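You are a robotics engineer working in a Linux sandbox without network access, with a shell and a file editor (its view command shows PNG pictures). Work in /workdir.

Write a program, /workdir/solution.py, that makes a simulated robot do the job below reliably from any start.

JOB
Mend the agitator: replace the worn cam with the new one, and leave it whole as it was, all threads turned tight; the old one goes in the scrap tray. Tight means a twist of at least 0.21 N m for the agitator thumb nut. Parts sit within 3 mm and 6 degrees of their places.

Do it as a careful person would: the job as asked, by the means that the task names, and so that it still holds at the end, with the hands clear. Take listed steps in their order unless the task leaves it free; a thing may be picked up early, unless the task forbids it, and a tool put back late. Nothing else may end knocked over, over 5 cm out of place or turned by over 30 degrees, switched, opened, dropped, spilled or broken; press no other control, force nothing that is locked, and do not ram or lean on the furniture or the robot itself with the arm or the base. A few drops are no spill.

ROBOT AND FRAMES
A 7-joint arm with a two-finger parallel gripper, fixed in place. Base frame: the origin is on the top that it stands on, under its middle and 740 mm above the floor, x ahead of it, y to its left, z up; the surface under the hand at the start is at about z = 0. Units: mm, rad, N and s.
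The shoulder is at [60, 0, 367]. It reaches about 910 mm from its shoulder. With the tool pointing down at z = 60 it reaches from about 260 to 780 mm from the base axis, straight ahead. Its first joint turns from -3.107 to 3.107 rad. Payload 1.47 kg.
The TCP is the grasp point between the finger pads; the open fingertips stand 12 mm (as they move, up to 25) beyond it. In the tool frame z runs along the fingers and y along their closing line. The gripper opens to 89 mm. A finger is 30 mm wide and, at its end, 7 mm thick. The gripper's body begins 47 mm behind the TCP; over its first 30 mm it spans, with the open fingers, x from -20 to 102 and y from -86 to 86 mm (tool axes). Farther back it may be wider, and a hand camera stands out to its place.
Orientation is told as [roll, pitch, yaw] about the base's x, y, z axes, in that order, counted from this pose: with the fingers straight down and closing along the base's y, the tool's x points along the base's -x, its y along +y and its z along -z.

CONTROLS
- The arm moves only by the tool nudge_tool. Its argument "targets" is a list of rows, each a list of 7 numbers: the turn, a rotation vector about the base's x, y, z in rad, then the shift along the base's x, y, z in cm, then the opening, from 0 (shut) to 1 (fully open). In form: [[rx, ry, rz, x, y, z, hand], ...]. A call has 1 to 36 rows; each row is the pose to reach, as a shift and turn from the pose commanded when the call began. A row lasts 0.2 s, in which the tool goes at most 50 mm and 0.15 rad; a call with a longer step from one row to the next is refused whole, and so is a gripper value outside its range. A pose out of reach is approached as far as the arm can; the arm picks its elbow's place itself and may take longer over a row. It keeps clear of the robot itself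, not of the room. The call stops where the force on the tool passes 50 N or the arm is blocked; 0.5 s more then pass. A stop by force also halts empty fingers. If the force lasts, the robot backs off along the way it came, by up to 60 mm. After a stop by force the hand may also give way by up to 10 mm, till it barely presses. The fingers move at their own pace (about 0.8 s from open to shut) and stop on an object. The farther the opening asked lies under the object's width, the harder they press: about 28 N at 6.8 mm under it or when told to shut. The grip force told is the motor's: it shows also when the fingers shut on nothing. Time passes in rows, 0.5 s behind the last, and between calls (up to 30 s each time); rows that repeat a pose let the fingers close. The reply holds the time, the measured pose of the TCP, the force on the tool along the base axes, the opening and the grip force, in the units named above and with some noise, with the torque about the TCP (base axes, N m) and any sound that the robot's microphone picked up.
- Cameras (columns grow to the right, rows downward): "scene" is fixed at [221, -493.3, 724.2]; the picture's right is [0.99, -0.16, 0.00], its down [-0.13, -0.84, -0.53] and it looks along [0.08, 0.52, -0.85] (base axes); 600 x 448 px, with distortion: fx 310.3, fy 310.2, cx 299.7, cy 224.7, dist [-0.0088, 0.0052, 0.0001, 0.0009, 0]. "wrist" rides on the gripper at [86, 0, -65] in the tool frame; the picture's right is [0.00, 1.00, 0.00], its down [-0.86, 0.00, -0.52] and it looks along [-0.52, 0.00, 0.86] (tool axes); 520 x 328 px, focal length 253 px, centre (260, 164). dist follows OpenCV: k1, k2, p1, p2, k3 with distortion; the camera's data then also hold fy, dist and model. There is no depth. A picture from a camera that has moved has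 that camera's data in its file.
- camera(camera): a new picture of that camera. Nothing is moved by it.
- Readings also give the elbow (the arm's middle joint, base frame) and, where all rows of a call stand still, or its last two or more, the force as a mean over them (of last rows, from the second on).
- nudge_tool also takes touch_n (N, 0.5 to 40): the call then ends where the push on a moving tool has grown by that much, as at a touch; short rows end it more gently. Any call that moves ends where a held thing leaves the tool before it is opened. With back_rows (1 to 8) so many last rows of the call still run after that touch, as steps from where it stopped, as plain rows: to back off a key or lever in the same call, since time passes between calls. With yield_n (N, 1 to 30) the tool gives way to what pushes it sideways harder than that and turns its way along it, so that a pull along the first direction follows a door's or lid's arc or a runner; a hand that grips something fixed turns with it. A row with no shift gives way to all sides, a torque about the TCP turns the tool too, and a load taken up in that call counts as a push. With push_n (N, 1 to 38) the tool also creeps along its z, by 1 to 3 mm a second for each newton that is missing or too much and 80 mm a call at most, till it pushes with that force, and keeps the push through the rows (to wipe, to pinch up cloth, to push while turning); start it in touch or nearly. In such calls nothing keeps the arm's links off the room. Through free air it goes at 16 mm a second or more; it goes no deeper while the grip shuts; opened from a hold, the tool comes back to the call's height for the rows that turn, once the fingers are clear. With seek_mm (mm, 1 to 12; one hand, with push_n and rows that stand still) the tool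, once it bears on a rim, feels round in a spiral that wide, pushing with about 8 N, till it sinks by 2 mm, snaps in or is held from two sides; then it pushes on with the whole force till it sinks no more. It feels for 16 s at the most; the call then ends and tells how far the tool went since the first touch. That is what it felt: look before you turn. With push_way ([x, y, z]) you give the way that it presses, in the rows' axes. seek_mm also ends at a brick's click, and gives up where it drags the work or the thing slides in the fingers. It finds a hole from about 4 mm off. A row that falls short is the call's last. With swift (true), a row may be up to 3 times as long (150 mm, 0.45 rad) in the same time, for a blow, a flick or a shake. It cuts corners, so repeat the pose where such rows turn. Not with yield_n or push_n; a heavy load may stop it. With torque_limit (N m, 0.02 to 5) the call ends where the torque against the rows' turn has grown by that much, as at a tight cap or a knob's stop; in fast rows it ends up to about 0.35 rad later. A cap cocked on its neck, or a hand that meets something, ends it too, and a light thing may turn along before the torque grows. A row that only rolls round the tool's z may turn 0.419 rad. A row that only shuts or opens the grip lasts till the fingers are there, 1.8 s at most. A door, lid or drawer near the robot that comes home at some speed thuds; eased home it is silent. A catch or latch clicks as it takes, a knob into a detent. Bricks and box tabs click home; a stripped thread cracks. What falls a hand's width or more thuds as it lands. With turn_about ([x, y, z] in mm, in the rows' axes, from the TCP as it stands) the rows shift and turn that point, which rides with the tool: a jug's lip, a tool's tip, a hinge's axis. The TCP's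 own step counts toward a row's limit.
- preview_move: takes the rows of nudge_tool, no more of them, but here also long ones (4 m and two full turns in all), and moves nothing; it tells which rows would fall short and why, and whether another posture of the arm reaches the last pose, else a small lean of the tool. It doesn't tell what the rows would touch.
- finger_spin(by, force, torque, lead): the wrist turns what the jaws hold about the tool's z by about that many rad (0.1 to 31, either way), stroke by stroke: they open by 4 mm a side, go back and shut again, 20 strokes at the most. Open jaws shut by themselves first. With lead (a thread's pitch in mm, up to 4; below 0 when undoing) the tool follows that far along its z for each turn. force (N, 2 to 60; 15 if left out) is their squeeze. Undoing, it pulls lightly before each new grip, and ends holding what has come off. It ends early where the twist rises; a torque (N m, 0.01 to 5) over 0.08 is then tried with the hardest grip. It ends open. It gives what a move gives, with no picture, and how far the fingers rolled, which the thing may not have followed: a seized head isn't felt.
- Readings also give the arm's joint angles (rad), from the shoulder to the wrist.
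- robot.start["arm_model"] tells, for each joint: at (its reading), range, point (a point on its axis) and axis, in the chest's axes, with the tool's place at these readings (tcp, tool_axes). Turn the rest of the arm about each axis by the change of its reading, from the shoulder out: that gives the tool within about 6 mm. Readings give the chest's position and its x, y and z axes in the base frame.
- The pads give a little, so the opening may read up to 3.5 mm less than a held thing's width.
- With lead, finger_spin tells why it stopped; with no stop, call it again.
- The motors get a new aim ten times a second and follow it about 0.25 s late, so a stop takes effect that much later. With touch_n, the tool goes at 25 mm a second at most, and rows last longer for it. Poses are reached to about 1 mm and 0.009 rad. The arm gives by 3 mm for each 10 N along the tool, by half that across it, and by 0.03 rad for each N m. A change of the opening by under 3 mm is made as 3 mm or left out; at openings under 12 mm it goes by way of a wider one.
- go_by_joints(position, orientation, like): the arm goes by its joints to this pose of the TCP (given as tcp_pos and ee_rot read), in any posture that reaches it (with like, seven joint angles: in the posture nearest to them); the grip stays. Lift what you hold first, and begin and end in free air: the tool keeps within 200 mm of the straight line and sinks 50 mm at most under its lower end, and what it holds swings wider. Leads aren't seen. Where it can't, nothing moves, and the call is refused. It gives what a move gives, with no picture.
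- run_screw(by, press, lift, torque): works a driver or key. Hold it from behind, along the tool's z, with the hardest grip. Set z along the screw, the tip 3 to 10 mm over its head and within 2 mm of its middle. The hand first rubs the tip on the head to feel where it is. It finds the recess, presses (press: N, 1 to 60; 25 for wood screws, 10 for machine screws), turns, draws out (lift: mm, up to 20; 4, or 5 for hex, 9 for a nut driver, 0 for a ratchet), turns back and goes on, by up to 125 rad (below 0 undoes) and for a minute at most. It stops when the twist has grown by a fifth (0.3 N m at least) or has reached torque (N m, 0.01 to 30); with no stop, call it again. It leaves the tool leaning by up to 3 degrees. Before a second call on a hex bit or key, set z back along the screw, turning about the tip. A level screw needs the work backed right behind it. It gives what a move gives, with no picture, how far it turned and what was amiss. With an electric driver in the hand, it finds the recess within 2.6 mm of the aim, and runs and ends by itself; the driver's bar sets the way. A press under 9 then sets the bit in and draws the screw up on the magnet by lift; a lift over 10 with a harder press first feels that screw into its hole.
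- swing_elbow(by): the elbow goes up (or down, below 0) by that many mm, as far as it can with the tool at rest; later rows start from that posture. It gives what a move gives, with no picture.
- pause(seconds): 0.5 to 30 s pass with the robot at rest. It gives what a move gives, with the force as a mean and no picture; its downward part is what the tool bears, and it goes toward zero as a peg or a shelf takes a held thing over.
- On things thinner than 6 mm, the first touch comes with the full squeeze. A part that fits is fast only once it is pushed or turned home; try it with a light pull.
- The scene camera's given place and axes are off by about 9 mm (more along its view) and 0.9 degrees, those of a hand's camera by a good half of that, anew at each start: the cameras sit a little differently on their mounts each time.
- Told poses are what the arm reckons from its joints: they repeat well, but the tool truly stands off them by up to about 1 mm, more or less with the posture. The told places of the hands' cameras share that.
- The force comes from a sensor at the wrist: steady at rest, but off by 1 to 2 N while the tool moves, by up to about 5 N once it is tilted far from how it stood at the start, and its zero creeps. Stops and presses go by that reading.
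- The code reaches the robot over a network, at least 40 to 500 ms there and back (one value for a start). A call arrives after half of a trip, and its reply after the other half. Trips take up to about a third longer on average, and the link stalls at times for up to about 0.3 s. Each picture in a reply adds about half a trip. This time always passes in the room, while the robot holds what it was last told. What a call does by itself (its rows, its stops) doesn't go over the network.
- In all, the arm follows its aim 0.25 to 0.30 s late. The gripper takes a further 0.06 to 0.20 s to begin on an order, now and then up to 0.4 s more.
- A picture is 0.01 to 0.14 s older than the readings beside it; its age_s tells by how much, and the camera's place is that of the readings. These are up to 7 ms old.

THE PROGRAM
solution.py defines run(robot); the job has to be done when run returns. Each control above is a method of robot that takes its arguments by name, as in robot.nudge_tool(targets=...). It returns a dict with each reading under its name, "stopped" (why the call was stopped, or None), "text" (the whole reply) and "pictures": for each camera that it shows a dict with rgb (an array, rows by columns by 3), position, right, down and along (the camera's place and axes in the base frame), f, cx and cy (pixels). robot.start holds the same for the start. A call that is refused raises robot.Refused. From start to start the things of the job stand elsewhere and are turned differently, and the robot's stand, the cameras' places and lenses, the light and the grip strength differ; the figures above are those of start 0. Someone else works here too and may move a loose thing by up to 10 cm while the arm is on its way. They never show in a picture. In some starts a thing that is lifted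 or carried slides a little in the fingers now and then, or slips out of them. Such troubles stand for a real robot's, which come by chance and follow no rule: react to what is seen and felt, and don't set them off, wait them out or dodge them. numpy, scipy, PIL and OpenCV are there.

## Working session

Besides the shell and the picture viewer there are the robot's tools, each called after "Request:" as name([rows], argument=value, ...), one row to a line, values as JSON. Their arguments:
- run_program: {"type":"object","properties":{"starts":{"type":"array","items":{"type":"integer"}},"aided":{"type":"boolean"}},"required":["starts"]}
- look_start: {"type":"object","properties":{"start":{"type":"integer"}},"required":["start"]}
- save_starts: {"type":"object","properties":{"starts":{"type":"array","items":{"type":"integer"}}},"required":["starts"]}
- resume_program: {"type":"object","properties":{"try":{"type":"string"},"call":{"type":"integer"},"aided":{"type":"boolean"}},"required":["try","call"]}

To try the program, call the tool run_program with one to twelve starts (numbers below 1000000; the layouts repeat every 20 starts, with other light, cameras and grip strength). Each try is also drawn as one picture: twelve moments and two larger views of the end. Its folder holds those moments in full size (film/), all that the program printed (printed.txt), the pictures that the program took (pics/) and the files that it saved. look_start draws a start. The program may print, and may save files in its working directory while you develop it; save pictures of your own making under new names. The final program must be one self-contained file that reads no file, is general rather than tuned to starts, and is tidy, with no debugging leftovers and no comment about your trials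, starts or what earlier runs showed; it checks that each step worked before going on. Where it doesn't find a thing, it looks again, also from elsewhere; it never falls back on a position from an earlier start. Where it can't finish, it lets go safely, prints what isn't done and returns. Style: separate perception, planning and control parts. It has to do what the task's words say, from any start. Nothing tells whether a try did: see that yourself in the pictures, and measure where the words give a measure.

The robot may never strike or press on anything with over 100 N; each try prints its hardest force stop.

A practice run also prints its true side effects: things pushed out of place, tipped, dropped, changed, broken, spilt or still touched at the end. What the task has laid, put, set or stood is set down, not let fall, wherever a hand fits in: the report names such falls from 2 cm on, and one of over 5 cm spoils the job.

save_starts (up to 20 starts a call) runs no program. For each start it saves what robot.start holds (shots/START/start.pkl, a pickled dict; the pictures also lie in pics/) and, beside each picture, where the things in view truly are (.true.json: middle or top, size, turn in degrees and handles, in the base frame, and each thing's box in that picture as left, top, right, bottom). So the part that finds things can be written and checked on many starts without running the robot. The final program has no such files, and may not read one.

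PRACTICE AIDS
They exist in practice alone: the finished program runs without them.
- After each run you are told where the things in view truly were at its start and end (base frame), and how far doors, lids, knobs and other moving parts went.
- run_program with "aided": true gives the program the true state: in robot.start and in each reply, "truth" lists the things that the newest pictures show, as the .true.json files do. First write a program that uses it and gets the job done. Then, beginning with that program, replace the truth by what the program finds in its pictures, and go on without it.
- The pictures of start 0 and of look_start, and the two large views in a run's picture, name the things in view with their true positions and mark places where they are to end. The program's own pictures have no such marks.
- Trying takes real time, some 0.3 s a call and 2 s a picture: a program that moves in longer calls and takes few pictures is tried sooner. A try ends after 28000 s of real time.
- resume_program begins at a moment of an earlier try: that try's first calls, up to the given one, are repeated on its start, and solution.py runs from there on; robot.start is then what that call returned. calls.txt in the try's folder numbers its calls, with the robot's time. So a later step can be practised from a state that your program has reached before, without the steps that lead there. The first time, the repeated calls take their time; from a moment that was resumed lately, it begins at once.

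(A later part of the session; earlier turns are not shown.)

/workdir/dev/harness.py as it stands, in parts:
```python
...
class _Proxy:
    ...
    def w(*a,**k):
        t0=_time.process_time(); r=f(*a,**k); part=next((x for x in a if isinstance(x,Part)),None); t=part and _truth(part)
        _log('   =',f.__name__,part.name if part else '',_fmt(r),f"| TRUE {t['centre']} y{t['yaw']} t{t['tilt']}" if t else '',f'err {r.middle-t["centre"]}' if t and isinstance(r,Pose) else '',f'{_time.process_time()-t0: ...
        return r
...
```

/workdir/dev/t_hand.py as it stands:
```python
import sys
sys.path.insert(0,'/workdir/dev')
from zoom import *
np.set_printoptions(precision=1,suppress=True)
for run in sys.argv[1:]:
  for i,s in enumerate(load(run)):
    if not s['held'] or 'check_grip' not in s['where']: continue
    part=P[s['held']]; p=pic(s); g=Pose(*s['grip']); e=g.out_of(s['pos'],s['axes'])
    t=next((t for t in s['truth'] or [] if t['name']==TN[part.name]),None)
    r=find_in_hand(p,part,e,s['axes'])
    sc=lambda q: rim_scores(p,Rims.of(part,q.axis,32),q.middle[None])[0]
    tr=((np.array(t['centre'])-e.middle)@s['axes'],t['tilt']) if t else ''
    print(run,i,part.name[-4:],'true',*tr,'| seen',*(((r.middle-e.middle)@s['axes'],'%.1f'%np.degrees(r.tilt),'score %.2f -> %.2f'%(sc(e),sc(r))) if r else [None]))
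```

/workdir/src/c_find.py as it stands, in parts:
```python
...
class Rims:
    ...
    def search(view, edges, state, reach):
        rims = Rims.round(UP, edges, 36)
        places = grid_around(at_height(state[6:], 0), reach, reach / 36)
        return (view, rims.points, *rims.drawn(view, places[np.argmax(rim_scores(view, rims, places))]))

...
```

Request:
run_program(starts=[0,1,2,3,4,7,8,9,10,11,12,15], aided=true)

```text
start 0: the program ran to its end; ended at 666 s after 396 calls; force stops 0; side effects: none; picture: runs/015_start0/film.png
truly, at the start (base frame, mm): agitator base middle [318.0, -160.0, 86.0], turned -90.0 degrees; agitator auger middle [318.0, -160.0, 131.0], turned -90.0 degrees; new cam middle [342.0, -390.0, 17.0], turned 63.0 degrees; softener cup middle [318.0, -160.0, 214.0], turned -90.0 degrees; scrap top [231.0, 85.0, 4.0], turned -97.0 degrees; leaflet middle [560.0, -480.0, 133.0], turned -100.0 degrees
truly, at the end (base frame, mm): agitator base middle [318.0, -160.0, 86.0], turned -90.0 degrees; agitator auger middle [318.0, -161.0, 131.0], turned -90.0 degrees; softener cup middle [318.0, -161.0, 214.0], turned -83.0 degrees; worn cam middle [244.0, 118.0, 21.0], turned -39.0 degrees; scrap top [231.0, 85.0, 4.0], turned -97.0 degrees; scrap tray middle [231.0, 85.0, 15.0], turned -97.0 degrees
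The agitator is mended.

start 1: the program ran to its end; ended at 807 s after 411 calls; force stops 0; side effects: none; picture: runs/015_start1/film.png
truly, at the start (base frame, mm): agitator base middle [268.0, 490.0, 86.0], turned -90.0 degrees; agitator auger middle [268.0, 490.0, 131.0], turned -90.0 degrees; new cam middle [287.0, 322.0, 17.0], turned -179.0 degrees; softener cup middle [268.0, 490.0, 214.0], turned -90.0 degrees; scrap top [119.0, 713.0, 4.0], turned -61.0 degrees
truly, at the end (base frame, mm): agitator base middle [268.0, 490.0, 86.0], turned -90.0 degrees; agitator auger middle [268.0, 490.0, 131.0], turned -91.0 degrees; softener cup middle [268.0, 490.0, 214.0], turned -92.0 degrees; worn cam middle [125.0, 705.0, 21.0], turned -60.0 degrees; scrap top [119.0, 713.0, 4.0], turned -61.0 degrees; scrap tray middle [119.0, 713.0, 15.0], turned -61.0 degrees
The agitator is mended.

start 2: the program ran to its end; ended at 700 s after 401 calls; force stops 0; side effects: none; picture: runs/015_start2/film.png
truly, at the start (base frame, mm): agitator base middle [318.0, -560.0, 86.0], turned -90.0 degrees; agitator auger middle [318.0, -560.0, 131.0], turned -90.0 degrees; new cam middle [232.0, -766.0, 17.0], turned -20.0 degrees; softener cup middle [318.0, -560.0, 214.0], turned -90.0 degrees; scrap top [279.0, -259.0, 4.0], turned -55.0 degrees; scrap tray middle [279.0, -259.0, 15.0], turned -55.0 degrees
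truly, at the end (base frame, mm): agitator base middle [318.0, -560.0, 86.0], turned -90.0 degrees; agitator auger middle [318.0, -561.0, 131.0], turned -89.0 degrees; softener cup middle [318.0, -561.0, 214.0], turned -89.0 degrees; worn cam middle [280.0, -259.0, 21.0], turned -86.0 degrees; scrap top [279.0, -259.0, 4.0], turned -55.0 degrees; scrap tray middle [279.0, -259.0, 15.0], turned -55.0 degrees
The agitator is mended.

start 3: the program ran to its end; ended at 861 s after 479 calls; force stops 0; side effects: none; picture: runs/015_start3/film.png
truly, at the start (base frame, mm): agitator base middle [490.0, -268.0, 86.0], turned -180.0 degrees; agitator auger middle [490.0, -268.0, 131.0], turned -180.0 degrees; new cam middle [309.0, -202.0, 17.0], turned -31.0 degrees; softener cup middle [490.0, -268.0, 214.0], turned -180.0 degrees; scrap top [755.0, -163.0, 4.0], turned 161.0 degrees
truly, at the end (base frame, mm): agitator base middle [490.0, -268.0, 86.0], turned 180.0 degrees; agitator auger middle [491.0, -268.0, 131.0], turned 179.0 degrees; softener cup middle [491.0, -268.0, 214.0], turned 180.0 degrees; worn cam middle [747.0, -162.0, 21.0], turned -157.0 degrees; scrap top [755.0, -163.0, 4.0], turned 161.0 degrees; leaflet middle [250.0, -528.0, 133.0], turned 174.0 degrees; scrap tray middle [755.0, -163.0, 15.0], turned 161.0 degrees
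The agitator is mended.

start 4: the program ran to its end; ended at 392 s after 184 calls; force stops 0; side effects: none; picture: runs/015_start4/film.png
truly, at the start (base frame, mm): agitator base middle [465.0, 15.0, 86.0], turned -135.0 degrees; agitator auger middle [465.0, 15.0, 131.0], turned -135.0 degrees; new cam middle [309.0, -147.0, 17.0], turned -114.0 degrees; softener cup middle [465.0, 15.0, 214.0], turned -135.0 degrees; scrap top [720.0, 259.0, 4.0], turned -111.0 degrees
truly, at the end (base frame, mm): agitator base middle [465.0, 15.0, 86.0], turned -135.0 degrees; agitator auger middle [465.0, 16.0, 131.0], turned -135.0 degrees; new cam middle [235.0, -128.0, 17.0], turned -121.0 degrees; agitator seal middle [632.0, -115.0, 5.0], turned -155.0 degrees; agitator thumb nut middle [368.0, 212.0, 7.0], turned -73.0 degrees; worn cam middle [720.0, 257.0, 21.0], turned -121.0 degrees; scrap top [720.0, 259.0, 4.0], turned -111.0 degrees; leaflet middle [487.0, -413.0, 133.0], turned -125.0 degrees
Stopped: the new cam was not found. Not done: fit the new cam; put the seal back; tighten the thumb nut; press the softener cup home.

start 7: the program ran to its end; ended at 787 s after 400 calls; force stops 0; side effects: none; picture: runs/015_start7/film.png
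truly, at the start (base frame, mm): agitator base middle [460.0, 318.0, 86.0], turned 0.0 degrees; agitator auger middle [460.0, 318.0, 131.0], turned 0.0 degrees; new cam middle [692.0, 188.0, 17.0], turned -18.0 degrees; softener cup middle [460.0, 318.0, 214.0], turned 0.0 degrees; scrap top [126.0, 343.0, 4.0], turned 0.0 degrees; scrap tray middle [126.0, 343.0, 15.0], turned 0.0 degrees
truly, at the end (base frame, mm): agitator base middle [460.0, 318.0, 86.0], turned 0.0 degrees; agitator auger middle [461.0, 318.0, 131.0], turned 1.0 degrees; softener cup middle [461.0, 318.0, 214.0], turned 0.0 degrees; worn cam middle [128.0, 344.0, 21.0], turned 43.0 degrees; scrap top [126.0, 343.0, 4.0], turned 0.0 degrees
The agitator is mended.

start 8: the program ran to its end; ended at 337 s after 178 calls; force stops 0; side effects: ag worn is still touched; picture: runs/015_start8/film.png
truly, at the start (base frame, mm): agitator base middle [536.0, 228.0, 86.0], turned -135.0 degrees; agitator auger middle [536.0, 228.0, 131.0], turned -135.0 degrees; new cam middle [324.0, 144.0, 17.0], turned -36.0 degrees; softener cup middle [536.0, 228.0, 214.0], turned -135.0 degrees; scrap top [624.0, 494.0, 4.0], turned -171.0 degrees; leaflet middle [490.0, -269.0, 133.0], turned -132.0 degrees
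truly, at the end (base frame, mm): agitator base middle [536.0, 227.0, 86.0], turned -135.0 degrees; agitator auger middle [536.0, 227.0, 131.0], turned -135.0 degrees; new cam middle [324.0, 144.0, 17.0], turned -36.0 degrees; agitator seal middle [439.0, 33.0, 5.0], turned -139.0 degrees; agitator thumb nut middle [436.0, 423.0, 7.0], turned -59.0 degrees; softener cup middle [332.0, 303.0, 38.0], turned -113.0 degrees; worn cam middle [608.0, 493.0, 60.0], turned -102.0 degrees; scrap top [624.0, 494.0, 4.0], turned -171.0 degrees; scrap tray middle [624.0, 494.0, 15.0], turned -171.0 degrees
Stopped: the worn cam could not be set into the tray. Not done: put the worn cam in the scrap tray; fit the new cam; put the seal back; tighten the thumb nut; press the softener cup home.

start 9: the program ran to its end; ended at 714 s after 391 calls; force stops 0; side effects: none; picture: runs/015_start9/film.png
truly, at the start (base frame, mm): agitator base middle [510.0, 268.0, 86.0], turned 0.0 degrees; agitator auger middle [510.0, 268.0, 131.0], turned 0.0 degrees; new cam middle [795.0, 69.0, 17.0], turned -61.0 degrees; softener cup middle [510.0, 268.0, 214.0], turned 0.0 degrees; scrap top [266.0, 173.0, 4.0], turned 23.0 degrees
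truly, at the end (base frame, mm): agitator base middle [510.0, 268.0, 86.0], turned 0.0 degrees; agitator auger middle [511.0, 268.0, 131.0], turned 0.0 degrees; softener cup middle [511.0, 268.0, 214.0], turned 0.0 degrees; worn cam middle [267.0, 175.0, 21.0], turned 4.0 degrees; scrap top [266.0, 173.0, 4.0], turned 23.0 degrees; scrap tray middle [266.0, 173.0, 15.0], turned 23.0 degrees
The agitator is mended.

start 10: the program ran to its end; ended at 691 s after 371 calls; force stops 0; side effects: none; picture: runs/015_start10/film.png
truly, at the start (base frame, mm): agitator base middle [409.0, 41.0, 86.0], turned -45.0 degrees; agitator auger middle [409.0, 41.0, 131.0], turned -45.0 degrees; new cam middle [561.0, -266.0, 17.0], turned -54.0 degrees; softener cup middle [409.0, 41.0, 214.0], turned -45.0 degrees; scrap top [221.0, 271.0, 4.0], turned -51.0 degrees
truly, at the end (base frame, mm): agitator base middle [409.0, 41.0, 86.0], turned -45.0 degrees; agitator auger middle [409.0, 41.0, 131.0], turned -45.0 degrees; new cam middle [409.0, 41.0, 173.0], turned -52.0 degrees; agitator seal middle [409.0, 42.0, 195.0], turned -45.0 degrees; agitator thumb nut middle [409.0, 41.0, 206.0], turned 118.0 degrees; softener cup middle [514.0, 264.0, 29.0], turned 40.0 degrees; worn cam middle [223.0, 269.0, 21.0], turned 21.0 degrees; scrap top [221.0, 271.0, 4.0], turned -51.0 degrees; leaflet middle [819.0, -62.0, 133.0], turned -46.0 degrees; scrap tray middle [221.0, 271.0, 15.0], turned -51.0 degrees
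Stopped: a part slipped out of the fingers. Not done: press the softener cup home.

start 11: the program ran to its end; ended at 678 s after 387 calls; force stops 0; side effects: none; picture: runs/015_start11/film.png
truly, at the start (base frame, mm): agitator base middle [338.0, -30.0, 86.0], turned -45.0 degrees; agitator auger middle [338.0, -30.0, 131.0], turned -45.0 degrees; new cam middle [387.0, -265.0, 17.0], turned -69.0 degrees; softener cup middle [338.0, -30.0, 214.0], turned -45.0 degrees; scrap top [171.0, 247.0, 4.0], turned -66.0 degrees
truly, at the end (base frame, mm): agitator base middle [338.0, -30.0, 86.0], turned -45.0 degrees; agitator auger middle [338.0, -30.0, 131.0], turned -45.0 degrees; softener cup middle [338.0, -30.0, 214.0], turned -90.0 degrees; worn cam middle [170.0, 246.0, 21.0], turned 11.0 degrees; scrap top [171.0, 247.0, 4.0], turned -66.0 degrees; scrap tray middle [171.0, 247.0, 15.0], turned -66.0 degrees
The agitator is mended.

start 12: the program ran to its end; ended at 608 s after 346 calls; force stops 0; side effects: none; picture: runs/015_start12/film.png
truly, at the start (base frame, mm): agitator base middle [318.0, -260.0, 86.0], turned -90.0 degrees; agitator auger middle [318.0, -260.0, 131.0], turned -90.0 degrees; new cam middle [320.0, -448.0, 17.0], turned 163.0 degrees; softener cup middle [318.0, -260.0, 214.0], turned -90.0 degrees; scrap top [414.0, 11.0, 4.0], turned -102.0 degrees
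truly, at the end (base frame, mm): agitator base middle [318.0, -260.0, 86.0], turned -90.0 degrees; agitator auger middle [318.0, -260.0, 131.0], turned -90.0 degrees; new cam middle [318.0, -261.0, 173.0], turned 178.0 degrees; agitator seal middle [318.0, -260.0, 195.0], turned -93.0 degrees; agitator thumb nut middle [318.0, -260.0, 206.0], turned 73.0 degrees; softener cup middle [669.0, -267.0, 47.0], turned -86.0 degrees; worn cam middle [415.0, 10.0, 21.0], turned -33.0 degrees; scrap top [414.0, 11.0, 4.0], turned -102.0 degrees; scrap tray middle [414.0, 11.0, 15.0], turned -102.0 degrees
Stopped: a part slipped out of the fingers. Not done: press the softener cup home.

start 15: the program ran to its end; ended at 313 s after 173 calls; force stops 0; side effects: ag worn is still touched; picture: runs/015_start15/film.png
truly, at the start (base frame, mm): agitator base middle [168.0, -260.0, 86.0], turned -90.0 degrees; agitator auger middle [168.0, -260.0, 131.0], turned -90.0 degrees; new cam middle [202.0, -430.0, 17.0], turned 176.0 degrees; softener cup middle [168.0, -260.0, 214.0], turned -90.0 degrees; scrap top [267.0, -7.0, 4.0], turned -109.0 degrees
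truly, at the end (base frame, mm): agitator base middle [168.0, -260.0, 86.0], turned -90.0 degrees; agitator auger middle [168.0, -260.0, 131.0], turned -90.0 degrees; new cam middle [202.0, -430.0, 17.0], turned 176.0 degrees; agitator seal middle [-27.0, -360.0, 5.0], turned -140.0 degrees; agitator thumb nut middle [384.0, -245.0, 7.0], turned -37.0 degrees; softener cup middle [93.0, -465.0, 38.0], turned -108.0 degrees; worn cam middle [275.0, -11.0, 228.0], turned -39.0 degrees; scrap top [267.0, -7.0, 4.0], turned -109.0 degrees; scrap tray middle [267.0, -7.0, 15.0], turned -109.0 degrees
Stopped: the worn cam could not be set into the tray. Not done: put the worn cam in the scrap tray; fit the new cam; put the seal back; tighten the thumb nut; press the softener cup home.
```

```bash
cd /workdir; for s in 10 12; do tail -n 7 runs/015_start$s/log.txt | cut -c1-230; echo; done; for s in 8 15; do tail -n 8 runs/015_start$s/log.txt | cut -c1-230; echo; done; python3 dev/t_hand.py $(cd runs; ls -d 015_*) | python3 -c "
import sys,re
for l in sys.stdin:
    v=[abs(float(x)) for b in re.findall(r'\[(.*?)\]',l) for x in b.split()]
    if max(v)>2.0 or 'None' in l or not re.search(r'\] [01] \|',l): print(l,end='')"
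```

```text
#368 t686.9 snap_cup>fetch>pick_up>lower p[556.3, 199.8, 63.6] y-2.769 F[0.0, 0.7, -0.1] Mz0.0 w84.4/0.0 q3 0.099 q7 0.096 
#369 t689.1 snap_cup>fetch>pick_up>close_on>jaws>shift p[556.3, 199.7, 63.8] y-2.769 F[0.2, 0.8, 0.0] Mz0.01 w57.2/21.1 q3 0.099 q7 0.094 
#370 PIC 37 snap_cup>fetch>pick_up>close_on>note_grip>look
   = find_standing softener cup [556.48 199.4   37.88] ax[0. 0. 1.] | TRUE [557.0, 200.0, 38.0] y-30.0 t0 err [-0.52 -0.6  -0.12] 0.0s
   = fit_pose softener cup [556.45 199.52  37.94] ax[0. 0. 1.] | TRUE [557.0, 200.0, 38.0] y-30.0 t0 err [-0.55 -0.48 -0.06] 0.0s
#371 t691.0 snap_cup>hold_over_shaft>travel>move p[556.5, 199.9, 192.9] y-2.768 F[0.3, 0.2, 0.0] Mz0.01 w50.4/0.0 q3 0.14 q7 0.061 STOP in row 4: the held thing left the tool; the commanded pose is now t
!!! TROUBLE Dropped a part slipped out of the fingers snap_cup>hold_over_shaft>travel>move>take_reply

#343 t604.2 snap_cup>fetch>pick_up>close_on>jaws>shift p[533.9, -260.8, 63.3] y2.644 F[0.2, -0.5, 0.2] Mz0.0 w56.0/16.8 q3 -0.312 q7 -0.26 
#344 PIC 37 snap_cup>fetch>pick_up>close_on>note_grip>look
   = find_standing softener cup [ 534.55 -260.9    37.61] ax[ 0. -0.  1.] | TRUE [534.0, -261.0, 38.0] y-73.0 t0 err [ 0.55  0.1  -0.39] 0.0s
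   = fit_pose softener cup [ 534.62 -260.98   37.63] ax[ 0. -0.  1.] | TRUE [534.0, -261.0, 38.0] y-73.0 t0 err [ 0.62  0.02 -0.37] 0.0s
#345 t606.4 snap_cup>hold_over_shaft>travel>move p[533.5, -260.2, 311.6] y2.644 F[0.1, 0.1, -0.6] Mz-0.01 w56.0/16.6 q3 -0.454 q7 -0.096 
#346 t607.9 snap_cup>hold_over_shaft>travel>move p[349.0, -259.7, 310.6] y2.396 F[0.4, -0.1, 0.1] Mz0.0 w49.7/0.0 q3 -0.574 q7 0.166 STOP in row 6: the held thing left the tool; the commanded pose is now t heard: thud
!!! TROUBLE Dropped a part slipped out of the fingers snap_cup>hold_over_shaft>travel>move>take_reply

#174 PIC 17 scrap_worn_cam>set_down>check_grip>look
   = fit_pose worn cam [606.9  489.99  64.03] ax[0. 0. 1.] | TRUE [608.0, 491.0, 65.0] y-102.0 t0 err [-1.1  -1.01 -0.97] 0.0s
   = find_in_hand worn cam [606.9  489.99  64.03] ax[0. 0. 1.] | TRUE [608.0, 491.0, 65.0] y-102.0 t0 err [-1.1  -1.01 -0.97] 0.2s
#175 t330.0 scrap_worn_cam>set_down>move p[607.7, 492.1, 93.3] y-2.412 F[-0.2, 0.0, -0.5] Mz0.0 w42.0/27.5 q3 0.264 q7 0.101 
#176 t332.9 scrap_worn_cam>set_down>lower p[606.8, 492.8, 60.3] y-2.41 F[-0.3, 0.0, -0.5] Mz0.0 w42.0/27.4 q3 0.253 q7 0.105 
#177 t335.6 scrap_worn_cam>set_down>lower p[607.2, 492.9, 51.8] y-2.412 F[-0.2, -0.1, -0.5] Mz0.01 w42.0/27.6 q3 0.251 q7 0.103 
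#178 t337.2 scrap_worn_cam>set_down>rise>move p[606.6, 491.9, 89.8] y-2.412 F[-0.1, 0.0, -0.3] Mz0.0 w42.0/27.8 q3 0.257 q7 0.106 
!!! TROUBLE Trouble the worn cam could not be set into the tray scrap_worn_cam

#169 PIC 17 scrap_worn_cam>set_down>check_grip>look
   = fit_pose worn cam [275.17 -10.7  188.12] ax[-0.02  0.    1.  ] | TRUE [275.0, -11.0, 188.0] y-39.0 t0 err [0.17 0.3  0.12] 0.0s
   = find_in_hand worn cam [275.17 -10.7  188.12] ax[-0.02  0.    1.  ] | TRUE [275.0, -11.0, 188.0] y-39.0 t0 err [0.17 0.3  0.12] 0.2s
#170 t310.6 scrap_worn_cam>set_down>move p[275.1, -10.6, 216.6] y3.096 F[0.4, -0.1, 0.0] Mz-0.01 w41.6/27.1 q3 1.044 q7 -0.85  out of reach, approached as far as the arm can: row 1 (row 1: the arm would meet the robot's body; shor
#171 t311.4 scrap_worn_cam>set_down>lower p[275.2, -10.6, 215.5] y3.096 F[0.3, -0.3, -0.1] Mz-0.01 w41.6/27.5 q3 1.047 q7 -0.85  out of reach, approached as far as the arm can: row 1 (row 1: the arm would meet the robot's body; sh
#172 t312.2 scrap_worn_cam>set_down>lower p[275.2, -10.7, 215.6] y3.096 F[0.3, -0.1, -0.2] Mz-0.01 w41.6/27.6 q3 1.047 q7 -0.85  out of reach, approached as far as the arm can: row 1 (row 1: the arm would meet the robot's body; sh
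#173 t313.2 scrap_worn_cam>set_down>rise>move p[274.7, -10.7, 256.4] y3.096 F[0.2, -0.2, -0.3] Mz-0.01 w41.6/27.3 q3 0.895 q7 -0.857 
!!! TROUBLE Trouble the worn cam could not be set into the tray scrap_worn_cam

015_start1 13 seal true [ 0.9 -0.3  0.1] 0 | seen [-2.4 -0.1  2.4] 4.9 score 0.62 -> 0.67
015_start10 11  nut true [1.8 0.6 3.9] 0 | seen [-0.5  1.3  4.1] 0.1 score 0.07 -> 0.96
015_start12 11  nut true [-0.1  0.2  3.1] 0 | seen [-1.1  0.1  4.4] 0.5 score -0.01 -> 0.95
015_start2 11  nut true [ 0.3 -0.7  1.4] 0 | seen [-2.2  0.1  2.3] 0.8 score 0.96 -> 0.97
015_start3 17  cam true [1.7 0.5 2. ] 0 | seen [-0.2 -0.   3. ] 0.1 score 0.14 -> 0.69
015_start3 22  cam true [2.4 0.5 0. ] 0 | seen [ 1.1  0.2 -0.1] 0.7 score 0.72 -> 0.81
015_start3 33  nut true [ 0.8 -0.3  2.3] 0 | seen [-0.4  0.2  3.4] 0.2 score 0.10 -> 0.87
015_start4 11  nut true [ 0.4 -0.1  2.5] 0 | seen [-1.5 -0.4  3.5] 0.3 score 0.27 -> 0.87
015_start4 16  cam true [ 2.1  0.3 -0.2] 0 | seen [ 0.3 -0.2  0.1] 0.4 score 0.74 -> 0.73
015_start8 13 seal true [-0.4  0.3 -2.5] 0 | seen [-2.   0.6 -0.8] 0.7 score 0.17 -> 0.67
015_start8 17  cam true [-1.8 -0.   3.4] 0 | seen [-3.4 -0.   4.2] 0.3 score 0.47 -> 0.74
015_start9 32 seal true [ 0.1 -0.4  0.9] 0 | seen [-2.2 -0.1  2.2] 1.2 score 0.68 -> 0.76
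```

```bash
cd /workdir && ls runs/015_start12/film | head -20; python3 - <<'EOF'
import cv2,numpy as np
ims=[cv2.imread(f'/workdir/runs/015_start{s}/film.png')[600:] for s in (10,12,8,15)]
cv2.imwrite('/tmp/v.png',np.vstack(ims))
EOF
```

```text
00_0s.png
01_22s.png
02_50s.png
03_72s.png
04_99s.png
05_138s.png
06_188s.png
07_242s.png
08_299s.png
09_371s.png
10_495s.png
11_608s.png
```

View /tmp/v.png

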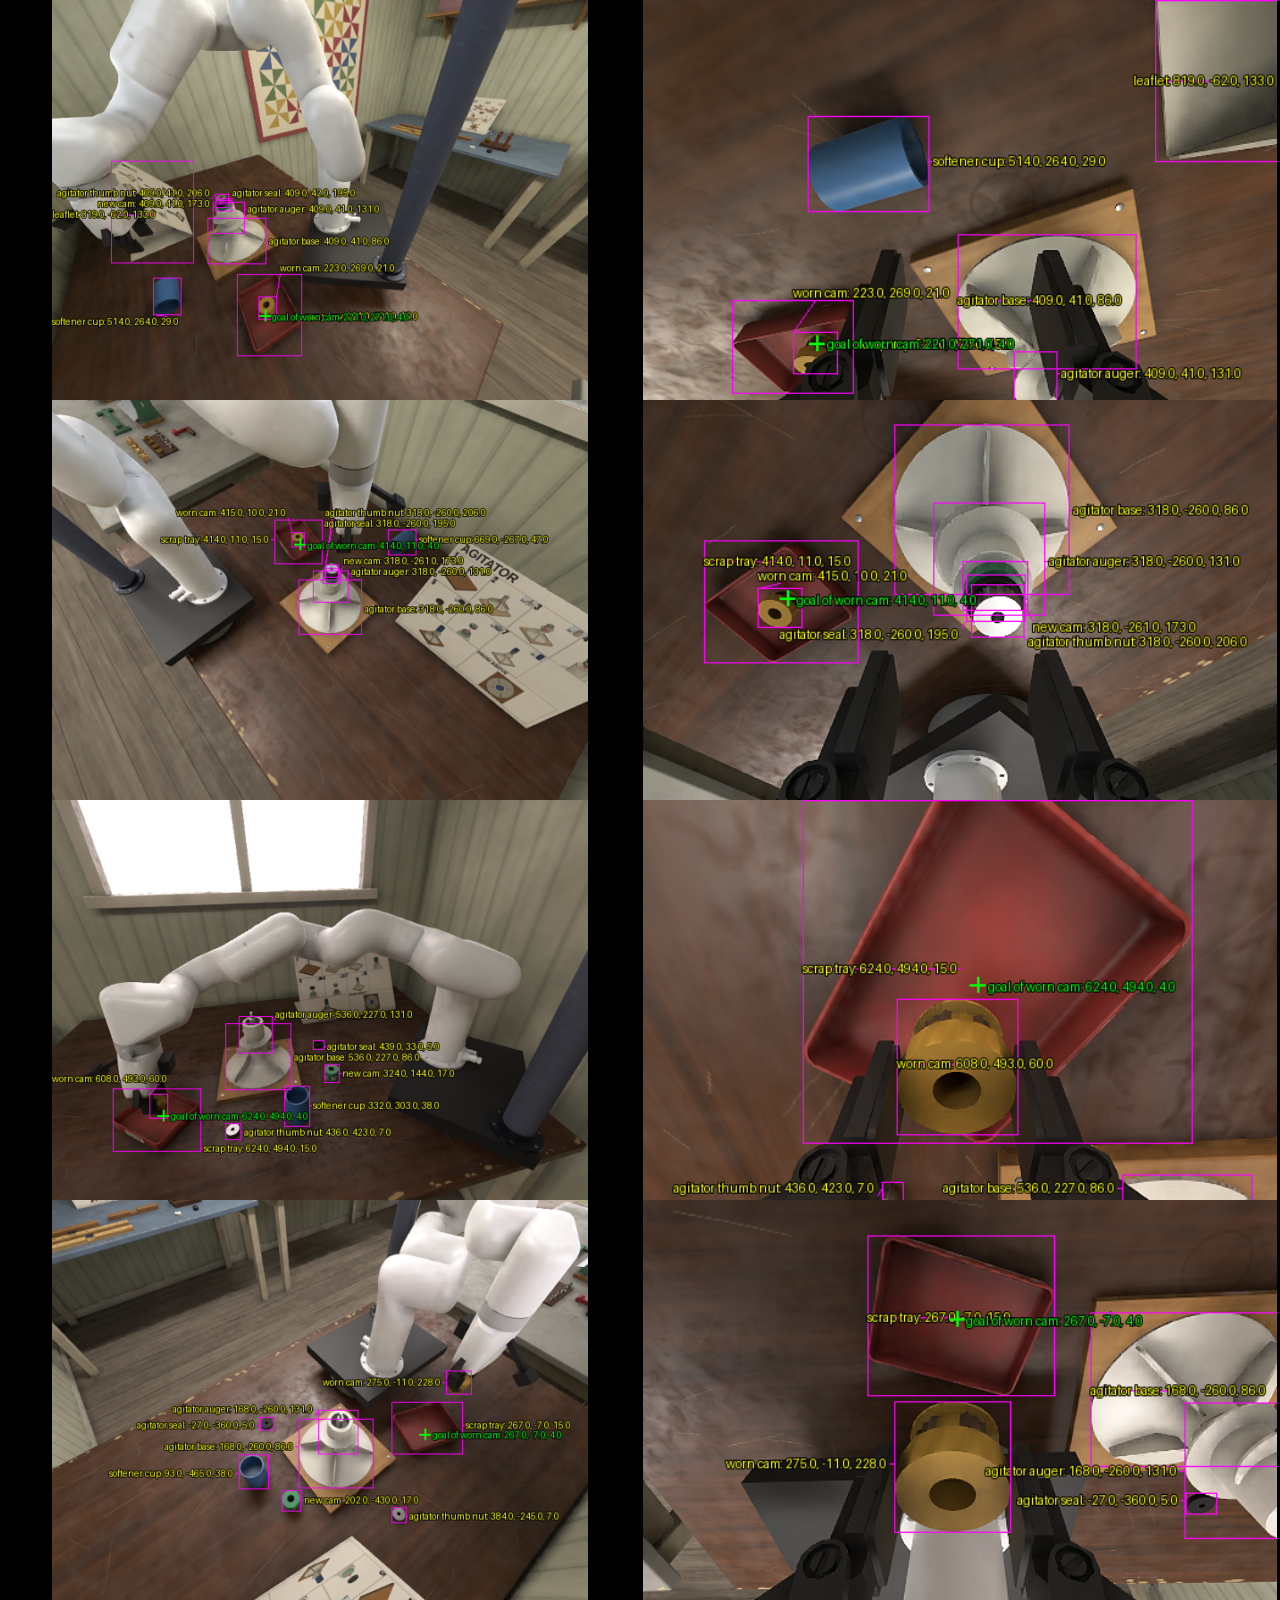

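```bash
cd /workdir && for s in 0 1 2 3 7 9 10 11 12; do echo -n "s$s twist:"; grep '= twist' runs/015_start$s/log.txt | awk '{printf " %.2f",$3}'; echo; grep -E 'snap_cup>push p|slide_on>push p' runs/015_start$s/log.txt | cut -c1-260 | sed -e 's/q3.*q7 [-0-9.]*//' ; done; grep -h heard runs/015_*/log.txt | sed -e 's/^#[0-9]* t[0-9.]* //' -e 's/ p\[.*heard/ heard/' | sort | uniq -c
```

```text
s0 twist: -0.02 0.12 -0.21 -0.04 0.24 0.02 0.12 0.20 0.29 0.41
#386 t653.3 snap_cup>push p[320.9, -162.0, 276.4] y2.583 F[-4.1, 1.5, 24.6] Mz0.0 w40.3/3.6  
#391 t660.5 snap_cup>push p[320.3, -162.1, 274.3] y2.58 F[-9.5, 2.6, 31.2] Mz0.06 w47.1/9.1   heard: snap
s1 twist: 0.00 -0.05 -0.06 0.06 0.12 0.12 0.19 0.30 0.29 0.31
#208 t421.2 slide_on>push p[266.2, 488.9, 201.8] y-2.215 F[0.3, -0.3, 0.8] Mz0.0 w44.0/24.6  STOP in row 4: it sank and bears again, or is held from two sides; the c the tool went since the first touch: [-0.7, -1.4, -0.9]
#235 t477.6 slide_on>push p[266.6, 488.6, 215.3] y-2.196 F[4.3, 4.9, 9.0] Mz0.0 w35.2/21.9   the tool went since the first touch: [-0.6, -1.6, -0.1]
#406 t800.2 snap_cup>push p[266.0, 492.3, 274.2] y-1.965 F[-5.4, -7.0, 23.3] Mz-0.05 w44.8/5.4   heard: snap
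s2 twist: -0.08 -0.02 -0.02 -0.12 0.11 0.28 0.42
#396 t692.9 snap_cup>push p[317.7, -562.0, 273.5] y2.006 F[-4.0, 8.6, 25.2] Mz0.04 w47.4/10.6   heard: snap
s3 twist: 0.06 0.10 0.25 0.12 0.25 0.16 0.15 0.13 0.17 0.24 0.15 0.12 0.10 0.12 0.06 0.08 0.15 0.01 0.06 0.03 0.18 0.23 0.32
#195 t401.4 slide_on>push p[488.7, -267.6, 201.3] y3.082 F[0.1, 0.1, 0.5] Mz-0.01 w43.2/23.2  STOP in row 4: it sank and bears again, or is held from two sides; the c the tool went since the first touch: [-1.9, 0.4, -0.5]
#474 t854.5 snap_cup>push p[492.5, -268.9, 272.4] y2.583 F[-7.2, 4.1, 23.3] Mz0.01 w52.5/7.8   heard: snap
s7 twist: 0.02 0.09 0.15 0.07 0.08 0.03 0.35
#211 t432.1 slide_on>push p[460.5, 317.5, 201.7] y-2.586 F[-2.7, -1.2, 10.4] Mz0.0 w41.6/22.4   the tool went since the first touch: [0.0, -0.7, -0.4]
#244 t479.8 slide_on>push p[460.4, 317.3, 216.3] y-2.501 F[-0.2, 0.5, 1.5] Mz0.0 w35.3/22.5  STOP in row 4: it sank and bears again, or is held from two sides; the c the tool went since the first touch: [1.0, -0.8, -7.3]
#394 t780.0 snap_cup>push p[460.1, 320.1, 273.3] y-2.463 F[-8.5, -4.0, 23.8] Mz-0.04 w50.5/8.7   heard: snap
s9 twist: 0.01 -0.12 -0.02 0.02 0.25 0.29 0.32
#384 t707.1 snap_cup>push p[511.5, 268.9, 274.5] y-2.599 F[-9.6, -3.9, 27.0] Mz0.0 w44.9/6.3   heard: snap
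s10 twist: 0.04 0.00 -0.02 0.12 0.28 0.30 0.20 0.02 0.16 0.37
#192 t384.3 slide_on>push p[406.7, 41.0, 200.2] y2.759 F[13.7, 3.7, 2.7] Mz0.01 w42.8/26.7   the tool went since the first touch: [-1.5, 0.5, -1.2]
#220 t423.2 slide_on>push p[407.4, 41.3, 216.3] y3.018 F[-0.4, 0.3, 1.5] Mz0.01 w35.2/21.7  STOP in row 4: it sank and bears again, or is held from two sides; the c the tool went since the first touch: [-1.1, 1.0, -7.3]
s11 twist: -0.02 0.06 0.01 0.16 0.22 0.32
#195 t356.4 slide_on>push p[337.8, -29.0, 201.7] y2.873 F[-0.8, -1.1, 0.4] Mz0.0 w42.9/27.0  STOP in row 4: it sank and bears again, or is held from two sides; the c the tool went since the first touch: [-0.5, 0.9, -0.2]
#219 t385.1 slide_on>push p[336.8, -29.5, 224.4] y3.018 F[0.7, -0.6, 0.9] Mz0.01 w35.3/26.8  STOP in row 4: it sank and bears again, or is held from two sides; the c the tool went since the first touch: [-1.9, 0.0, -7.8]
#221 t388.6 slide_on>push p[337.0, -29.6, 216.9] y3.016 F[-0.3, -0.3, 1.5] Mz0.01 w34.6/26.7  STOP in row 4: it sank and bears again, or is held from two sides; the c the tool went since the first touch: [0.1, 0.0, -7.4]
#383 t673.9 snap_cup>push p[341.5, -30.8, 274.1] y3.033 F[-8.6, -1.4, 29.5] Mz0.04 w48.5/14.0   heard: snap
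s12 twist: 0.07 0.14 0.14 0.14 0.32
     12 remove>lift_off>draw_up>rise>move heard: pop
      1 snap_cup>hold_over_shaft>travel>move heard: thud
      7 snap_cup>push heard: snap
```

```bash
cd /workdir && grep -n 'screw_nut' runs/015_start3/log.txt | grep -vE 'twist>shift|regrip_nut>settle|fetch' | cut -d: -f2- | sed -e 's/screw_nut>//' -e 's/q3.*q7//' | cut -c1-150 | head -70; grep -h 'out of reach' runs/015_start15/log.txt | head -1 | cut -c100-700
```

```text
#44 t74.3 unreach_over>travel>move p[490.2, -52.2, 268.6] y3.018 F[0.4, -0.1, 0.1] Mz0.0 w53.9/0.0  0.0 
#45 t78.9 unreach_over>travel>move p[490.5, -268.1, 267.4] y0.703 F[0.5, 0.0, -0.1] Mz0.0 w53.9/0.1  1.852 
#46 t80.0 unreach_over>travel>move p[490.1, -268.1, 262.8] y0.707 F[0.0, 0.0, 0.3] Mz0.01 w53.9/0.1  1.848 
#47 t81.0 unreach_over>settle>move p[490.6, -267.2, 241.5] y0.698 F[0.1, -0.2, 0.1] Mz0.0 w53.9/0.0  1.854 
#48 t82.0 unreach_over>settle p[489.6, -268.5, 241.5] y0.698 F[0.2, -0.1, -0.1] Mz0.0 w53.9/0.0  1.85 
#49 t83.1 unreach_over>settle p[490.5, -266.8, 241.6] y0.698 F[0.1, -0.3, 0.2] Mz0.0 w53.9/0.1  1.854 
#50 t84.2 unreach_over>settle p[490.3, -268.3, 241.4] y0.702 F[0.1, -0.3, 0.0] Mz0.0 w53.9/0.1  1.854 
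#51 t85.2 unreach_over>settle p[490.0, -267.3, 242.4] y0.702 F[0.4, -0.2, 0.0] Mz0.0 w53.9/0.1  1.855 
#52 t87.5 unreach_over>lower p[490.7, -267.5, 224.8] y0.702 F[0.3, -0.2, 0.1] Mz0.01 w53.9/0.1  1.852 
#53 t88.5 unfeel_flats>move p[490.7, -267.5, 225.1] y0.702 F[0.3, -0.1, 0.0] Mz0.01 w53.9/0.2  1.852 
#54 t90.7 unfeel_flats>jaws>shift p[490.6, -267.3, 225.1] y0.7 F[-0.8, 0.7, 1.7] Mz-0.04 w30.7/27.4  1.854 
#55 t92.2 unfeel_flats>jaws>shift p[490.6, -267.3, 225.1] y0.698 F[0.2, -0.2, 0.1] Mz0.01 w42.3/0.0  1.854 
#56 t93.4 unfeel_flats>move p[490.0, -268.0, 224.9] y0.911 F[0.2, -0.3, 0.2] Mz0.01 w42.3/0.0  1.646 
#57 t95.1 unfeel_flats>jaws>shift p[489.9, -268.0, 224.8] y0.909 F[0.1, 0.0, 0.2] Mz-0.02 w31.9/24.8  1.646 
#58 t96.7 unfeel_flats>jaws>shift p[489.9, -268.0, 224.7] y0.909 F[0.1, -0.1, 0.1] Mz0.01 w42.0/0.1  1.646 
#59 t98.0 unfeel_flats>move p[490.0, -268.0, 224.6] y1.122 F[0.3, -0.1, -0.1] Mz0.0 w42.0/0.1  1.438 
#60 t99.6 unfeel_flats>jaws>shift p[490.0, -267.8, 224.6] y1.122 F[-0.8, 0.7, 0.7] Mz-0.01 w31.3/24.0  1.438 
#61 t101.3 unfeel_flats>jaws>shift p[489.9, -267.9, 224.6] y1.122 F[0.4, 0.0, 0.2] Mz0.0 w42.9/0.0  1.431 
#63 t105.1 unregrip_nut>jaws>shift p[489.9, -267.8, 224.2] y0.648 F[-0.6, 0.2, -0.1] Mz-0.05 w30.4/27.3  1.894 
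#64 t111.4 unscrew p[490.0, -267.9, 225.1] y-1.859 F[-2.8, 0.1, 0.9] Mz-0.03 w30.4/27.1  -1.775 
#65 t112.8 unholds_fast>shift p[490.0, -267.9, 225.1] y-1.862 F[-1.8, -1.6, -6.9] Mz0.03 w30.4/27.3  -1.772 
#66 t113.9 unholds_fast>shift p[490.0, -267.9, 225.1] y-1.862 F[-3.5, -0.8, -0.2] Mz0.01 w30.4/27.4  -1.77 
#67 t115.4 unregrip_nut>jaws>shift p[490.8, -267.5, 225.2] y-1.862 F[0.3, -0.1, -0.2] Mz0.0 w42.9/0.1  -1.768 
#70 t125.5 unregrip_nut>jaws>shift p[490.2, -267.7, 225.4] y0.649 F[0.3, -0.2, 0.1] Mz0.0 w30.4/27.4  1.895 
#71 t131.8 unscrew p[489.9, -268.0, 226.2] y-1.861 F[-1.7, -1.8, -0.1] Mz-0.04 w30.4/27.5  -1.77 
#72 t133.2 unholds_fast>shift p[489.9, -268.0, 226.2] y-1.861 F[1.3, -3.6, -5.8] Mz-0.04 w30.4/27.6  -1.768 
#73 t134.2 unholds_fast>shift p[489.9, -268.0, 226.2] y-1.861 F[-1.6, -2.0, 0.0] Mz-0.04 w30.4/27.7  -1.768 
#74 t135.9 unregrip_nut>jaws>shift p[490.6, -267.3, 226.3] y-1.864 F[0.3, 0.1, -0.1] Mz0.0 w42.9/0.2  -1.763 
#77 t145.9 unregrip_nut>jaws>shift p[490.2, -267.3, 226.7] y0.648 F[0.4, -0.2, 0.1] Mz0.0 w30.4/27.5  1.915 
#78 t152.2 unscrew p[489.8, -268.4, 227.5] y-1.864 F[-2.6, -0.1, 1.1] Mz-0.03 w30.4/27.7  -1.782 
#79 t153.7 unholds_fast>shift p[489.8, -268.4, 227.6] y-1.865 F[-1.2, -2.1, -6.6] Mz0.03 w30.4/27.3  -1.78 
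#80 t154.7 unholds_fast>shift p[489.9, -268.4, 227.5] y-1.865 F[-4.1, -0.2, -0.1] Mz0.02 w30.4/27.3  -1.778 
#81 t157.2 unregrip_nut>jaws>shift p[489.8, -268.3, 227.5] y-1.865 F[0.4, -0.1, -0.1] Mz0.0 w42.9/0.1  -1.778 
#84 t167.3 unregrip_nut>jaws>shift p[490.3, -267.7, 227.1] y0.653 F[0.2, 0.3, 0.1] Mz-0.01 w30.4/27.8  1.885 
#85 t173.6 unscrew p[490.0, -268.2, 227.6] y-1.864 F[-3.2, 0.0, 1.1] Mz-0.03 w30.4/27.8  -1.784 
#86 t175.0 unholds_fast>shift p[490.0, -268.2, 227.6] y-1.866 F[-1.5, -1.9, -6.0] Mz0.03 w30.4/27.2  -1.782 
#87 t176.0 unholds_fast>shift p[490.0, -268.2, 227.6] y-1.866 F[-3.9, -0.3, 0.0] Mz0.02 w30.4/27.3  -1.782 
#88 t178.2 unregrip_nut>jaws>shift p[490.0, -268.2, 227.6] y-1.866 F[0.3, -0.1, 0.0] Mz0.0 w42.9/0.1  -1.782 
#94 t191.5 unregrip_nut>jaws>shift p[490.7, -267.2, 228.2] y0.649 F[0.5, -0.2, 0.3] Mz0.0 w30.4/27.1  1.887 
#95 t197.8 unscrew p[489.7, -268.5, 228.9] y-1.862 F[0.5, -0.3, 0.6] Mz0.0 w30.4/27.4  -1.803 
#96 t199.2 unholds_fast>shift p[489.7, -268.5, 228.9] y-1.864 F[3.3, -2.1, -5.5] Mz0.03 w30.4/27.6  -1.801 
#97 t200.3 unholds_fast>shift p[489.7, -268.5, 228.9] y-1.864 F[0.3, -0.2, 0.1] Mz0.02 w30.4/27.4  -1.801 
#98 t201.9 unregrip_nut>jaws>shift p[489.7, -268.5, 228.8] y-1.864 F[0.2, 0.1, 0.1] Mz0.0 w42.9/0.1  -1.801 
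#102 t213.0 unregrip_nut>jaws>shift p[490.1, -267.6, 228.5] y0.65 F[-2.2, 0.5, 0.9] Mz0.0 w30.4/27.5  1.88 
#103 t219.3 unscrew p[490.1, -267.9, 229.3] y-1.862 F[-3.4, 3.0, 1.4] Mz-0.04 w30.4/27.6  -1.798 
#104 t220.7 unholds_fast>shift p[490.1, -267.9, 229.3] y-1.862 F[-1.8, 1.4, -5.4] Mz-0.02 w30.4/27.8  -1.799 
#105 t221.8 unholds_fast>shift p[490.1, -267.9, 229.3] y-1.862 F[-3.6, 1.4, -0.2] Mz0.01 w30.4/27.6  -1.799 
#106 t223.8 unregrip_nut>jaws>shift p[490.0, -267.9, 229.2] y-1.861 F[0.4, 0.1, -0.3] Mz0.0 w42.9/0.0  -1.799 
#109 t234.0 unregrip_nut>jaws>shift p[490.4, -267.5, 229.6] y0.651 F[0.4, 0.3, 0.1] Mz-0.01 w30.4/27.4  1.869 
#110 t240.2 unscrew p[489.6, -268.1, 230.2] y-1.857 F[-2.4, 0.8, 0.6] Mz-0.03 w30.4/27.7  -1.799 
#111 t241.6 unholds_fast>shift p[489.6, -268.1, 230.2] y-1.861 F[-1.5, -1.5, -7.5] Mz0.04 w30.4/27.7  -1.794 
#112 t242.7 unholds_fast>shift p[489.6, -268.1, 230.2] y-1.861 F[-4.4, 0.2, -0.1] Mz0.03 w30.4/27.5  -1.794 
#113 t245.2 unregrip_nut>jaws>shift p[489.6, -268.1, 230.2] y-1.861 F[0.5, 0.1, 0.0] Mz0.0 w42.9/0.1  -1.794 
#116 t255.3 unregrip_nut>jaws>shift p[490.3, -267.7, 230.3] y0.651 F[0.1, 0.3, 0.1] Mz0.0 w30.4/27.9  1.871 
#117 t261.5 unscrew p[489.9, -268.1, 231.2] y-1.857 F[-2.7, -0.1, 0.6] Mz-0.03 w30.4/27.8  -1.801 
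#118 t263.0 unholds_fast>shift p[489.9, -268.0, 231.2] y-1.86 F[-1.3, -2.0, -6.7] Mz0.04 w30.4/27.1  -1.798 
#119 t264.1 unholds_fast>shift p[489.9, -268.0, 231.2] y-1.86 F[-3.9, -0.3, -0.2] Mz0.04 w30.4/27.2  -1.798 
#120 t266.3 unregrip_nut>jaws>shift p[489.9, -268.1, 231.1] y-1.86 F[0.3, 0.0, -0.1] Mz0.0 w42.9/0.1  -1.798 
#123 t276.4 unregrip_nut>jaws>shift p[490.4, -267.5, 231.2] y0.655 F[0.2, 0.0, 0.1] Mz0.0 w30.4/27.6  1.873 
#124 t282.6 unscrew p[489.7, -267.7, 231.7] y-1.864 F[0.5, -0.4, -0.2] Mz-0.01 w30.4/27.4  -1.798 
#125 t284.1 unholds_fast>shift p[489.7, -267.7, 234.2] y-1.862 F[0.2, 0.0, -0.8] Mz0.0 w30.4/27.7  -1.799 
#126 PIC 10 unnote_grip>look
#127 t286.1 unrise>move p[490.6, -267.8, 255.1] y-1.862 F[0.3, -0.1, -0.9] Mz-0.01 w30.4/27.4  -1.805 
#128 t287.3 unpark>set_down>travel>move p[490.1, -267.5, 263.4] y-1.862 F[0.4, 0.0, -0.7] Mz0.0 w30.4/27.7  -1.808 
#129 t291.8 unpark>set_down>travel>move p[274.8, -297.5, 263.2] y2.197 F[0.4, -0.1, -0.9] Mz0.0 w30.4/27.1  -0.002 
#130 t293.6 unpark>set_down>travel>move p[275.7, -297.8, 71.2] y2.199 F[0.4, 0.1, -0.8] Mz0.01 w30.4/27.4  0.019 
#131 PIC 11 unpark>set_down>check_grip>look
#132 t295.3 unpark>set_down>move p[275.3, -297.6, 65.8] y2.197 F[0.4, -0.1, -0.5] Mz0.0 w30.4/27.5  0.021 
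#133 t297.6 unpark>set_down>lower p[274.9, -297.4, 30.8] y2.199 F[0.4, 0.0, -0.6] Mz0.01 w30.4/27.7  0.023 
#134 t299.9 unpark>set_down>lower p[275.0, -297.7, 25.9] y2.197 F[0.4, -0.3, 0.1] Mz0.0 w30.4/27.1  0.021 STOP in row 8: the force on the tool changed
-0.01 w41.6/27.3 q3 1.044 q7 -0.85  out of reach, approached as far as the arm can: row 4 (row 4: the arm would meet the robot's body; short by 14.0 mm and 0.0 rad)
```

```bash
cd /workdir && cat > dev/tight.py <<'EOF'
import sys,re
for run in sys.argv[1:]:
    print(run); buf=[]
    for l in open(f'/workdir/runs/{run}/log.txt'):
        m=re.match(r'#(\d+) t\S+ (\S+) p\[(.*?)\] y(\S+) F\[(.*?)\] Mz(\S+) w(\S+)',l)
        if not m or not re.search(r'(^|>)(screw_nut|tighten)',m[2]) or 'fetch' in m[2] or 'settle' in m[2] or 'travel' in m[2]: continue
        if 'twist>' in m[2]: buf.append(m[6]); continue
        if buf: print('      ',' '.join(buf)); buf=[]
        if 'jaws' in m[2] and float(m[7].split('/')[0])>36: continue
        print(m[1],m[2].split('>',1)[-1][-20:],m[3].split()[-1],'y',m[4],'F',m[5],'Mz',m[6],m[7],'STOP' if 'STOP' in l else '')
EOF
python3 dev/tight.py 015_start10 | tail -n 32;  python3 dev/tight.py 015_start7 | tail -n 22
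```

```text
273 egrip_nut>jaws>shift 228.6 y -1.136 F 0.3, 0.5, 0.3 Mz 0.0 30.4/27.3 
274 screw 228.1 y 1.373 F 3.2, 3.4, 0.2 Mz -0.01 30.4/27.8 
278 egrip_nut>jaws>shift 227.3 y -1.138 F 0.5, 0.3, 0.0 Mz 0.01 30.4/28.1 
279 screw 227.0 y 1.375 F 2.6, 5.1, -0.3 Mz 0.04 30.4/27.6 
283 egrip_nut>jaws>shift 227.4 y -1.14 F 3.8, 0.7, -0.1 Mz 0.01 30.4/27.4 
284 screw 226.4 y 1.374 F 3.3, 3.0, -0.4 Mz 0.04 30.4/27.3 
288 egrip_nut>jaws>shift 226.3 y -1.141 F 3.5, 0.8, -0.1 Mz 0.0 30.4/27.7 
289 screw 225.9 y -3.021 F 0.3, 3.7, -0.5 Mz 0.04 30.4/27.9 
290 screw 225.3 y 1.375 F -3.8, 5.0, 1.6 Mz 0.04 30.4/27.2 
294 egrip_nut>jaws>shift 226.3 y -1.14 F 3.6, 1.0, -0.5 Mz -0.01 30.4/27.3 
295 screw 226.0 y -2.079 F 0.3, 0.4, 0.1 Mz -0.17 30.4/27.4 STOP
296 tighten>screw 226.0 y -2.096 F 0.5, 0.1, -0.2 Mz 0.2 30.4/27.5 
       0.07 -0.01 0.04 0.07 0.02
302 tighten>screw 226.0 y -2.133 F -0.3, -0.1, -0.2 Mz 0.16 30.4/27.8 
       0.05 0.0 0.09 -0.02 -0.05
308 tighten>screw 226.0 y -2.169 F -0.7, 0.2, 1.4 Mz 0.11 30.4/27.3 
       0.01 -0.06 -0.02 0.1 -0.06
314 tighten>screw 226.0 y -2.196 F 0.2, 0.0, 0.3 Mz 0.23 30.4/27.2 
       0.16 0.23 0.03 -0.02 0.12
320 tighten>screw 226.0 y -2.23 F 0.4, -0.1, 0.3 Mz 0.28 30.4/27.8 
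       0.31 0.11 0.3 0.09 0.28
326 tighten>screw 225.9 y -2.262 F 0.2, 0.2, -0.1 Mz 0.47 30.4/27.9 
       0.14 0.38 0.26 0.33 0.3
332 tighten>screw 225.9 y -2.297 F 0.0, 0.3, -0.2 Mz 0.56 30.4/27.4 
       0.35 0.2 -0.01 0.29 0.03
338 tighten>screw 225.9 y -2.328 F 0.2, 0.5, -0.1 Mz 0.6 30.8/28.2 
       0.45 0.02 0.0 0.14 -0.03
344 tighten>screw 225.8 y -2.367 F 0.1, 0.0, -0.1 Mz 0.54 30.8/28.3 
       0.34 0.11 0.16 0.2 0.12
350 tighten>screw 225.8 y -2.403 F 0.4, 0.6, -0.2 Mz 0.54 30.8/27.7 
       0.37 0.41 0.38 0.23 0.09
357 rise>move 260.7 y -2.421 F 0.2, 0.5, -0.6 Mz 0.0 50.4/0.0 
311 egrip_nut>jaws>shift 226.5 y -0.606 F -0.3, -0.3, -0.2 Mz 0.01 30.4/24.7 
312 screw 225.7 y 1.906 F -1.4, -2.1, 0.7 Mz -0.02 30.4/24.7 
318 egrip_nut>jaws>shift 226.6 y -0.604 F 0.7, 0.6, -0.2 Mz -0.01 30.4/24.8 
319 screw 226.2 y -2.485 F -2.3, -2.6, 0.6 Mz 0.04 30.4/24.9 
320 screw 226.1 y 1.911 F -1.4, -2.3, 1.7 Mz 0.03 30.4/25.1 
324 egrip_nut>jaws>shift 226.2 y -0.602 F -0.2, -0.2, 0.2 Mz 0.0 30.4/24.8 
325 screw 226.0 y -1.538 F 0.1, -0.3, 0.2 Mz -0.15 30.4/24.7 STOP
326 tighten>screw 226.0 y -1.562 F -0.1, -0.2, 0.4 Mz 0.21 30.4/25.0 
       0.1 0.1 -0.08 -0.02 0.02
332 tighten>screw 226.0 y -1.599 F 1.3, -0.1, 0.3 Mz -0.01 30.4/24.7 
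       -0.01 0.11 0.13 -0.1 0.09
338 tighten>screw 225.9 y -1.63 F -0.6, -0.7, 0.3 Mz 0.17 30.4/25.1 
       0.15 0.17 0.15 -0.09 0.18
344 tighten>screw 225.8 y -1.667 F 1.3, 0.0, 0.2 Mz 0.23 30.4/25.1 
       -0.07 0.13 0.15 0.07 -0.06
350 tighten>screw 225.8 y -1.7 F -1.2, -0.7, 0.9 Mz 0.3 30.4/25.5 
       0.29 0.1 -0.04 0.08 -0.07
356 tighten>screw 225.8 y -1.73 F 0.5, -0.7, 0.6 Mz 0.31 30.4/24.5 
       0.34 0.12 0.03 -0.02 -0.04
362 tighten>screw 225.8 y -1.759 F 0.0, 0.0, 0.5 Mz 0.51 30.4/25.5 
       0.48 0.45 0.07 0.07 0.35
369 rise>move 261.4 y -1.778 F -0.3, 0.1, 0.2 Mz 0.01 50.2/0.1 
```

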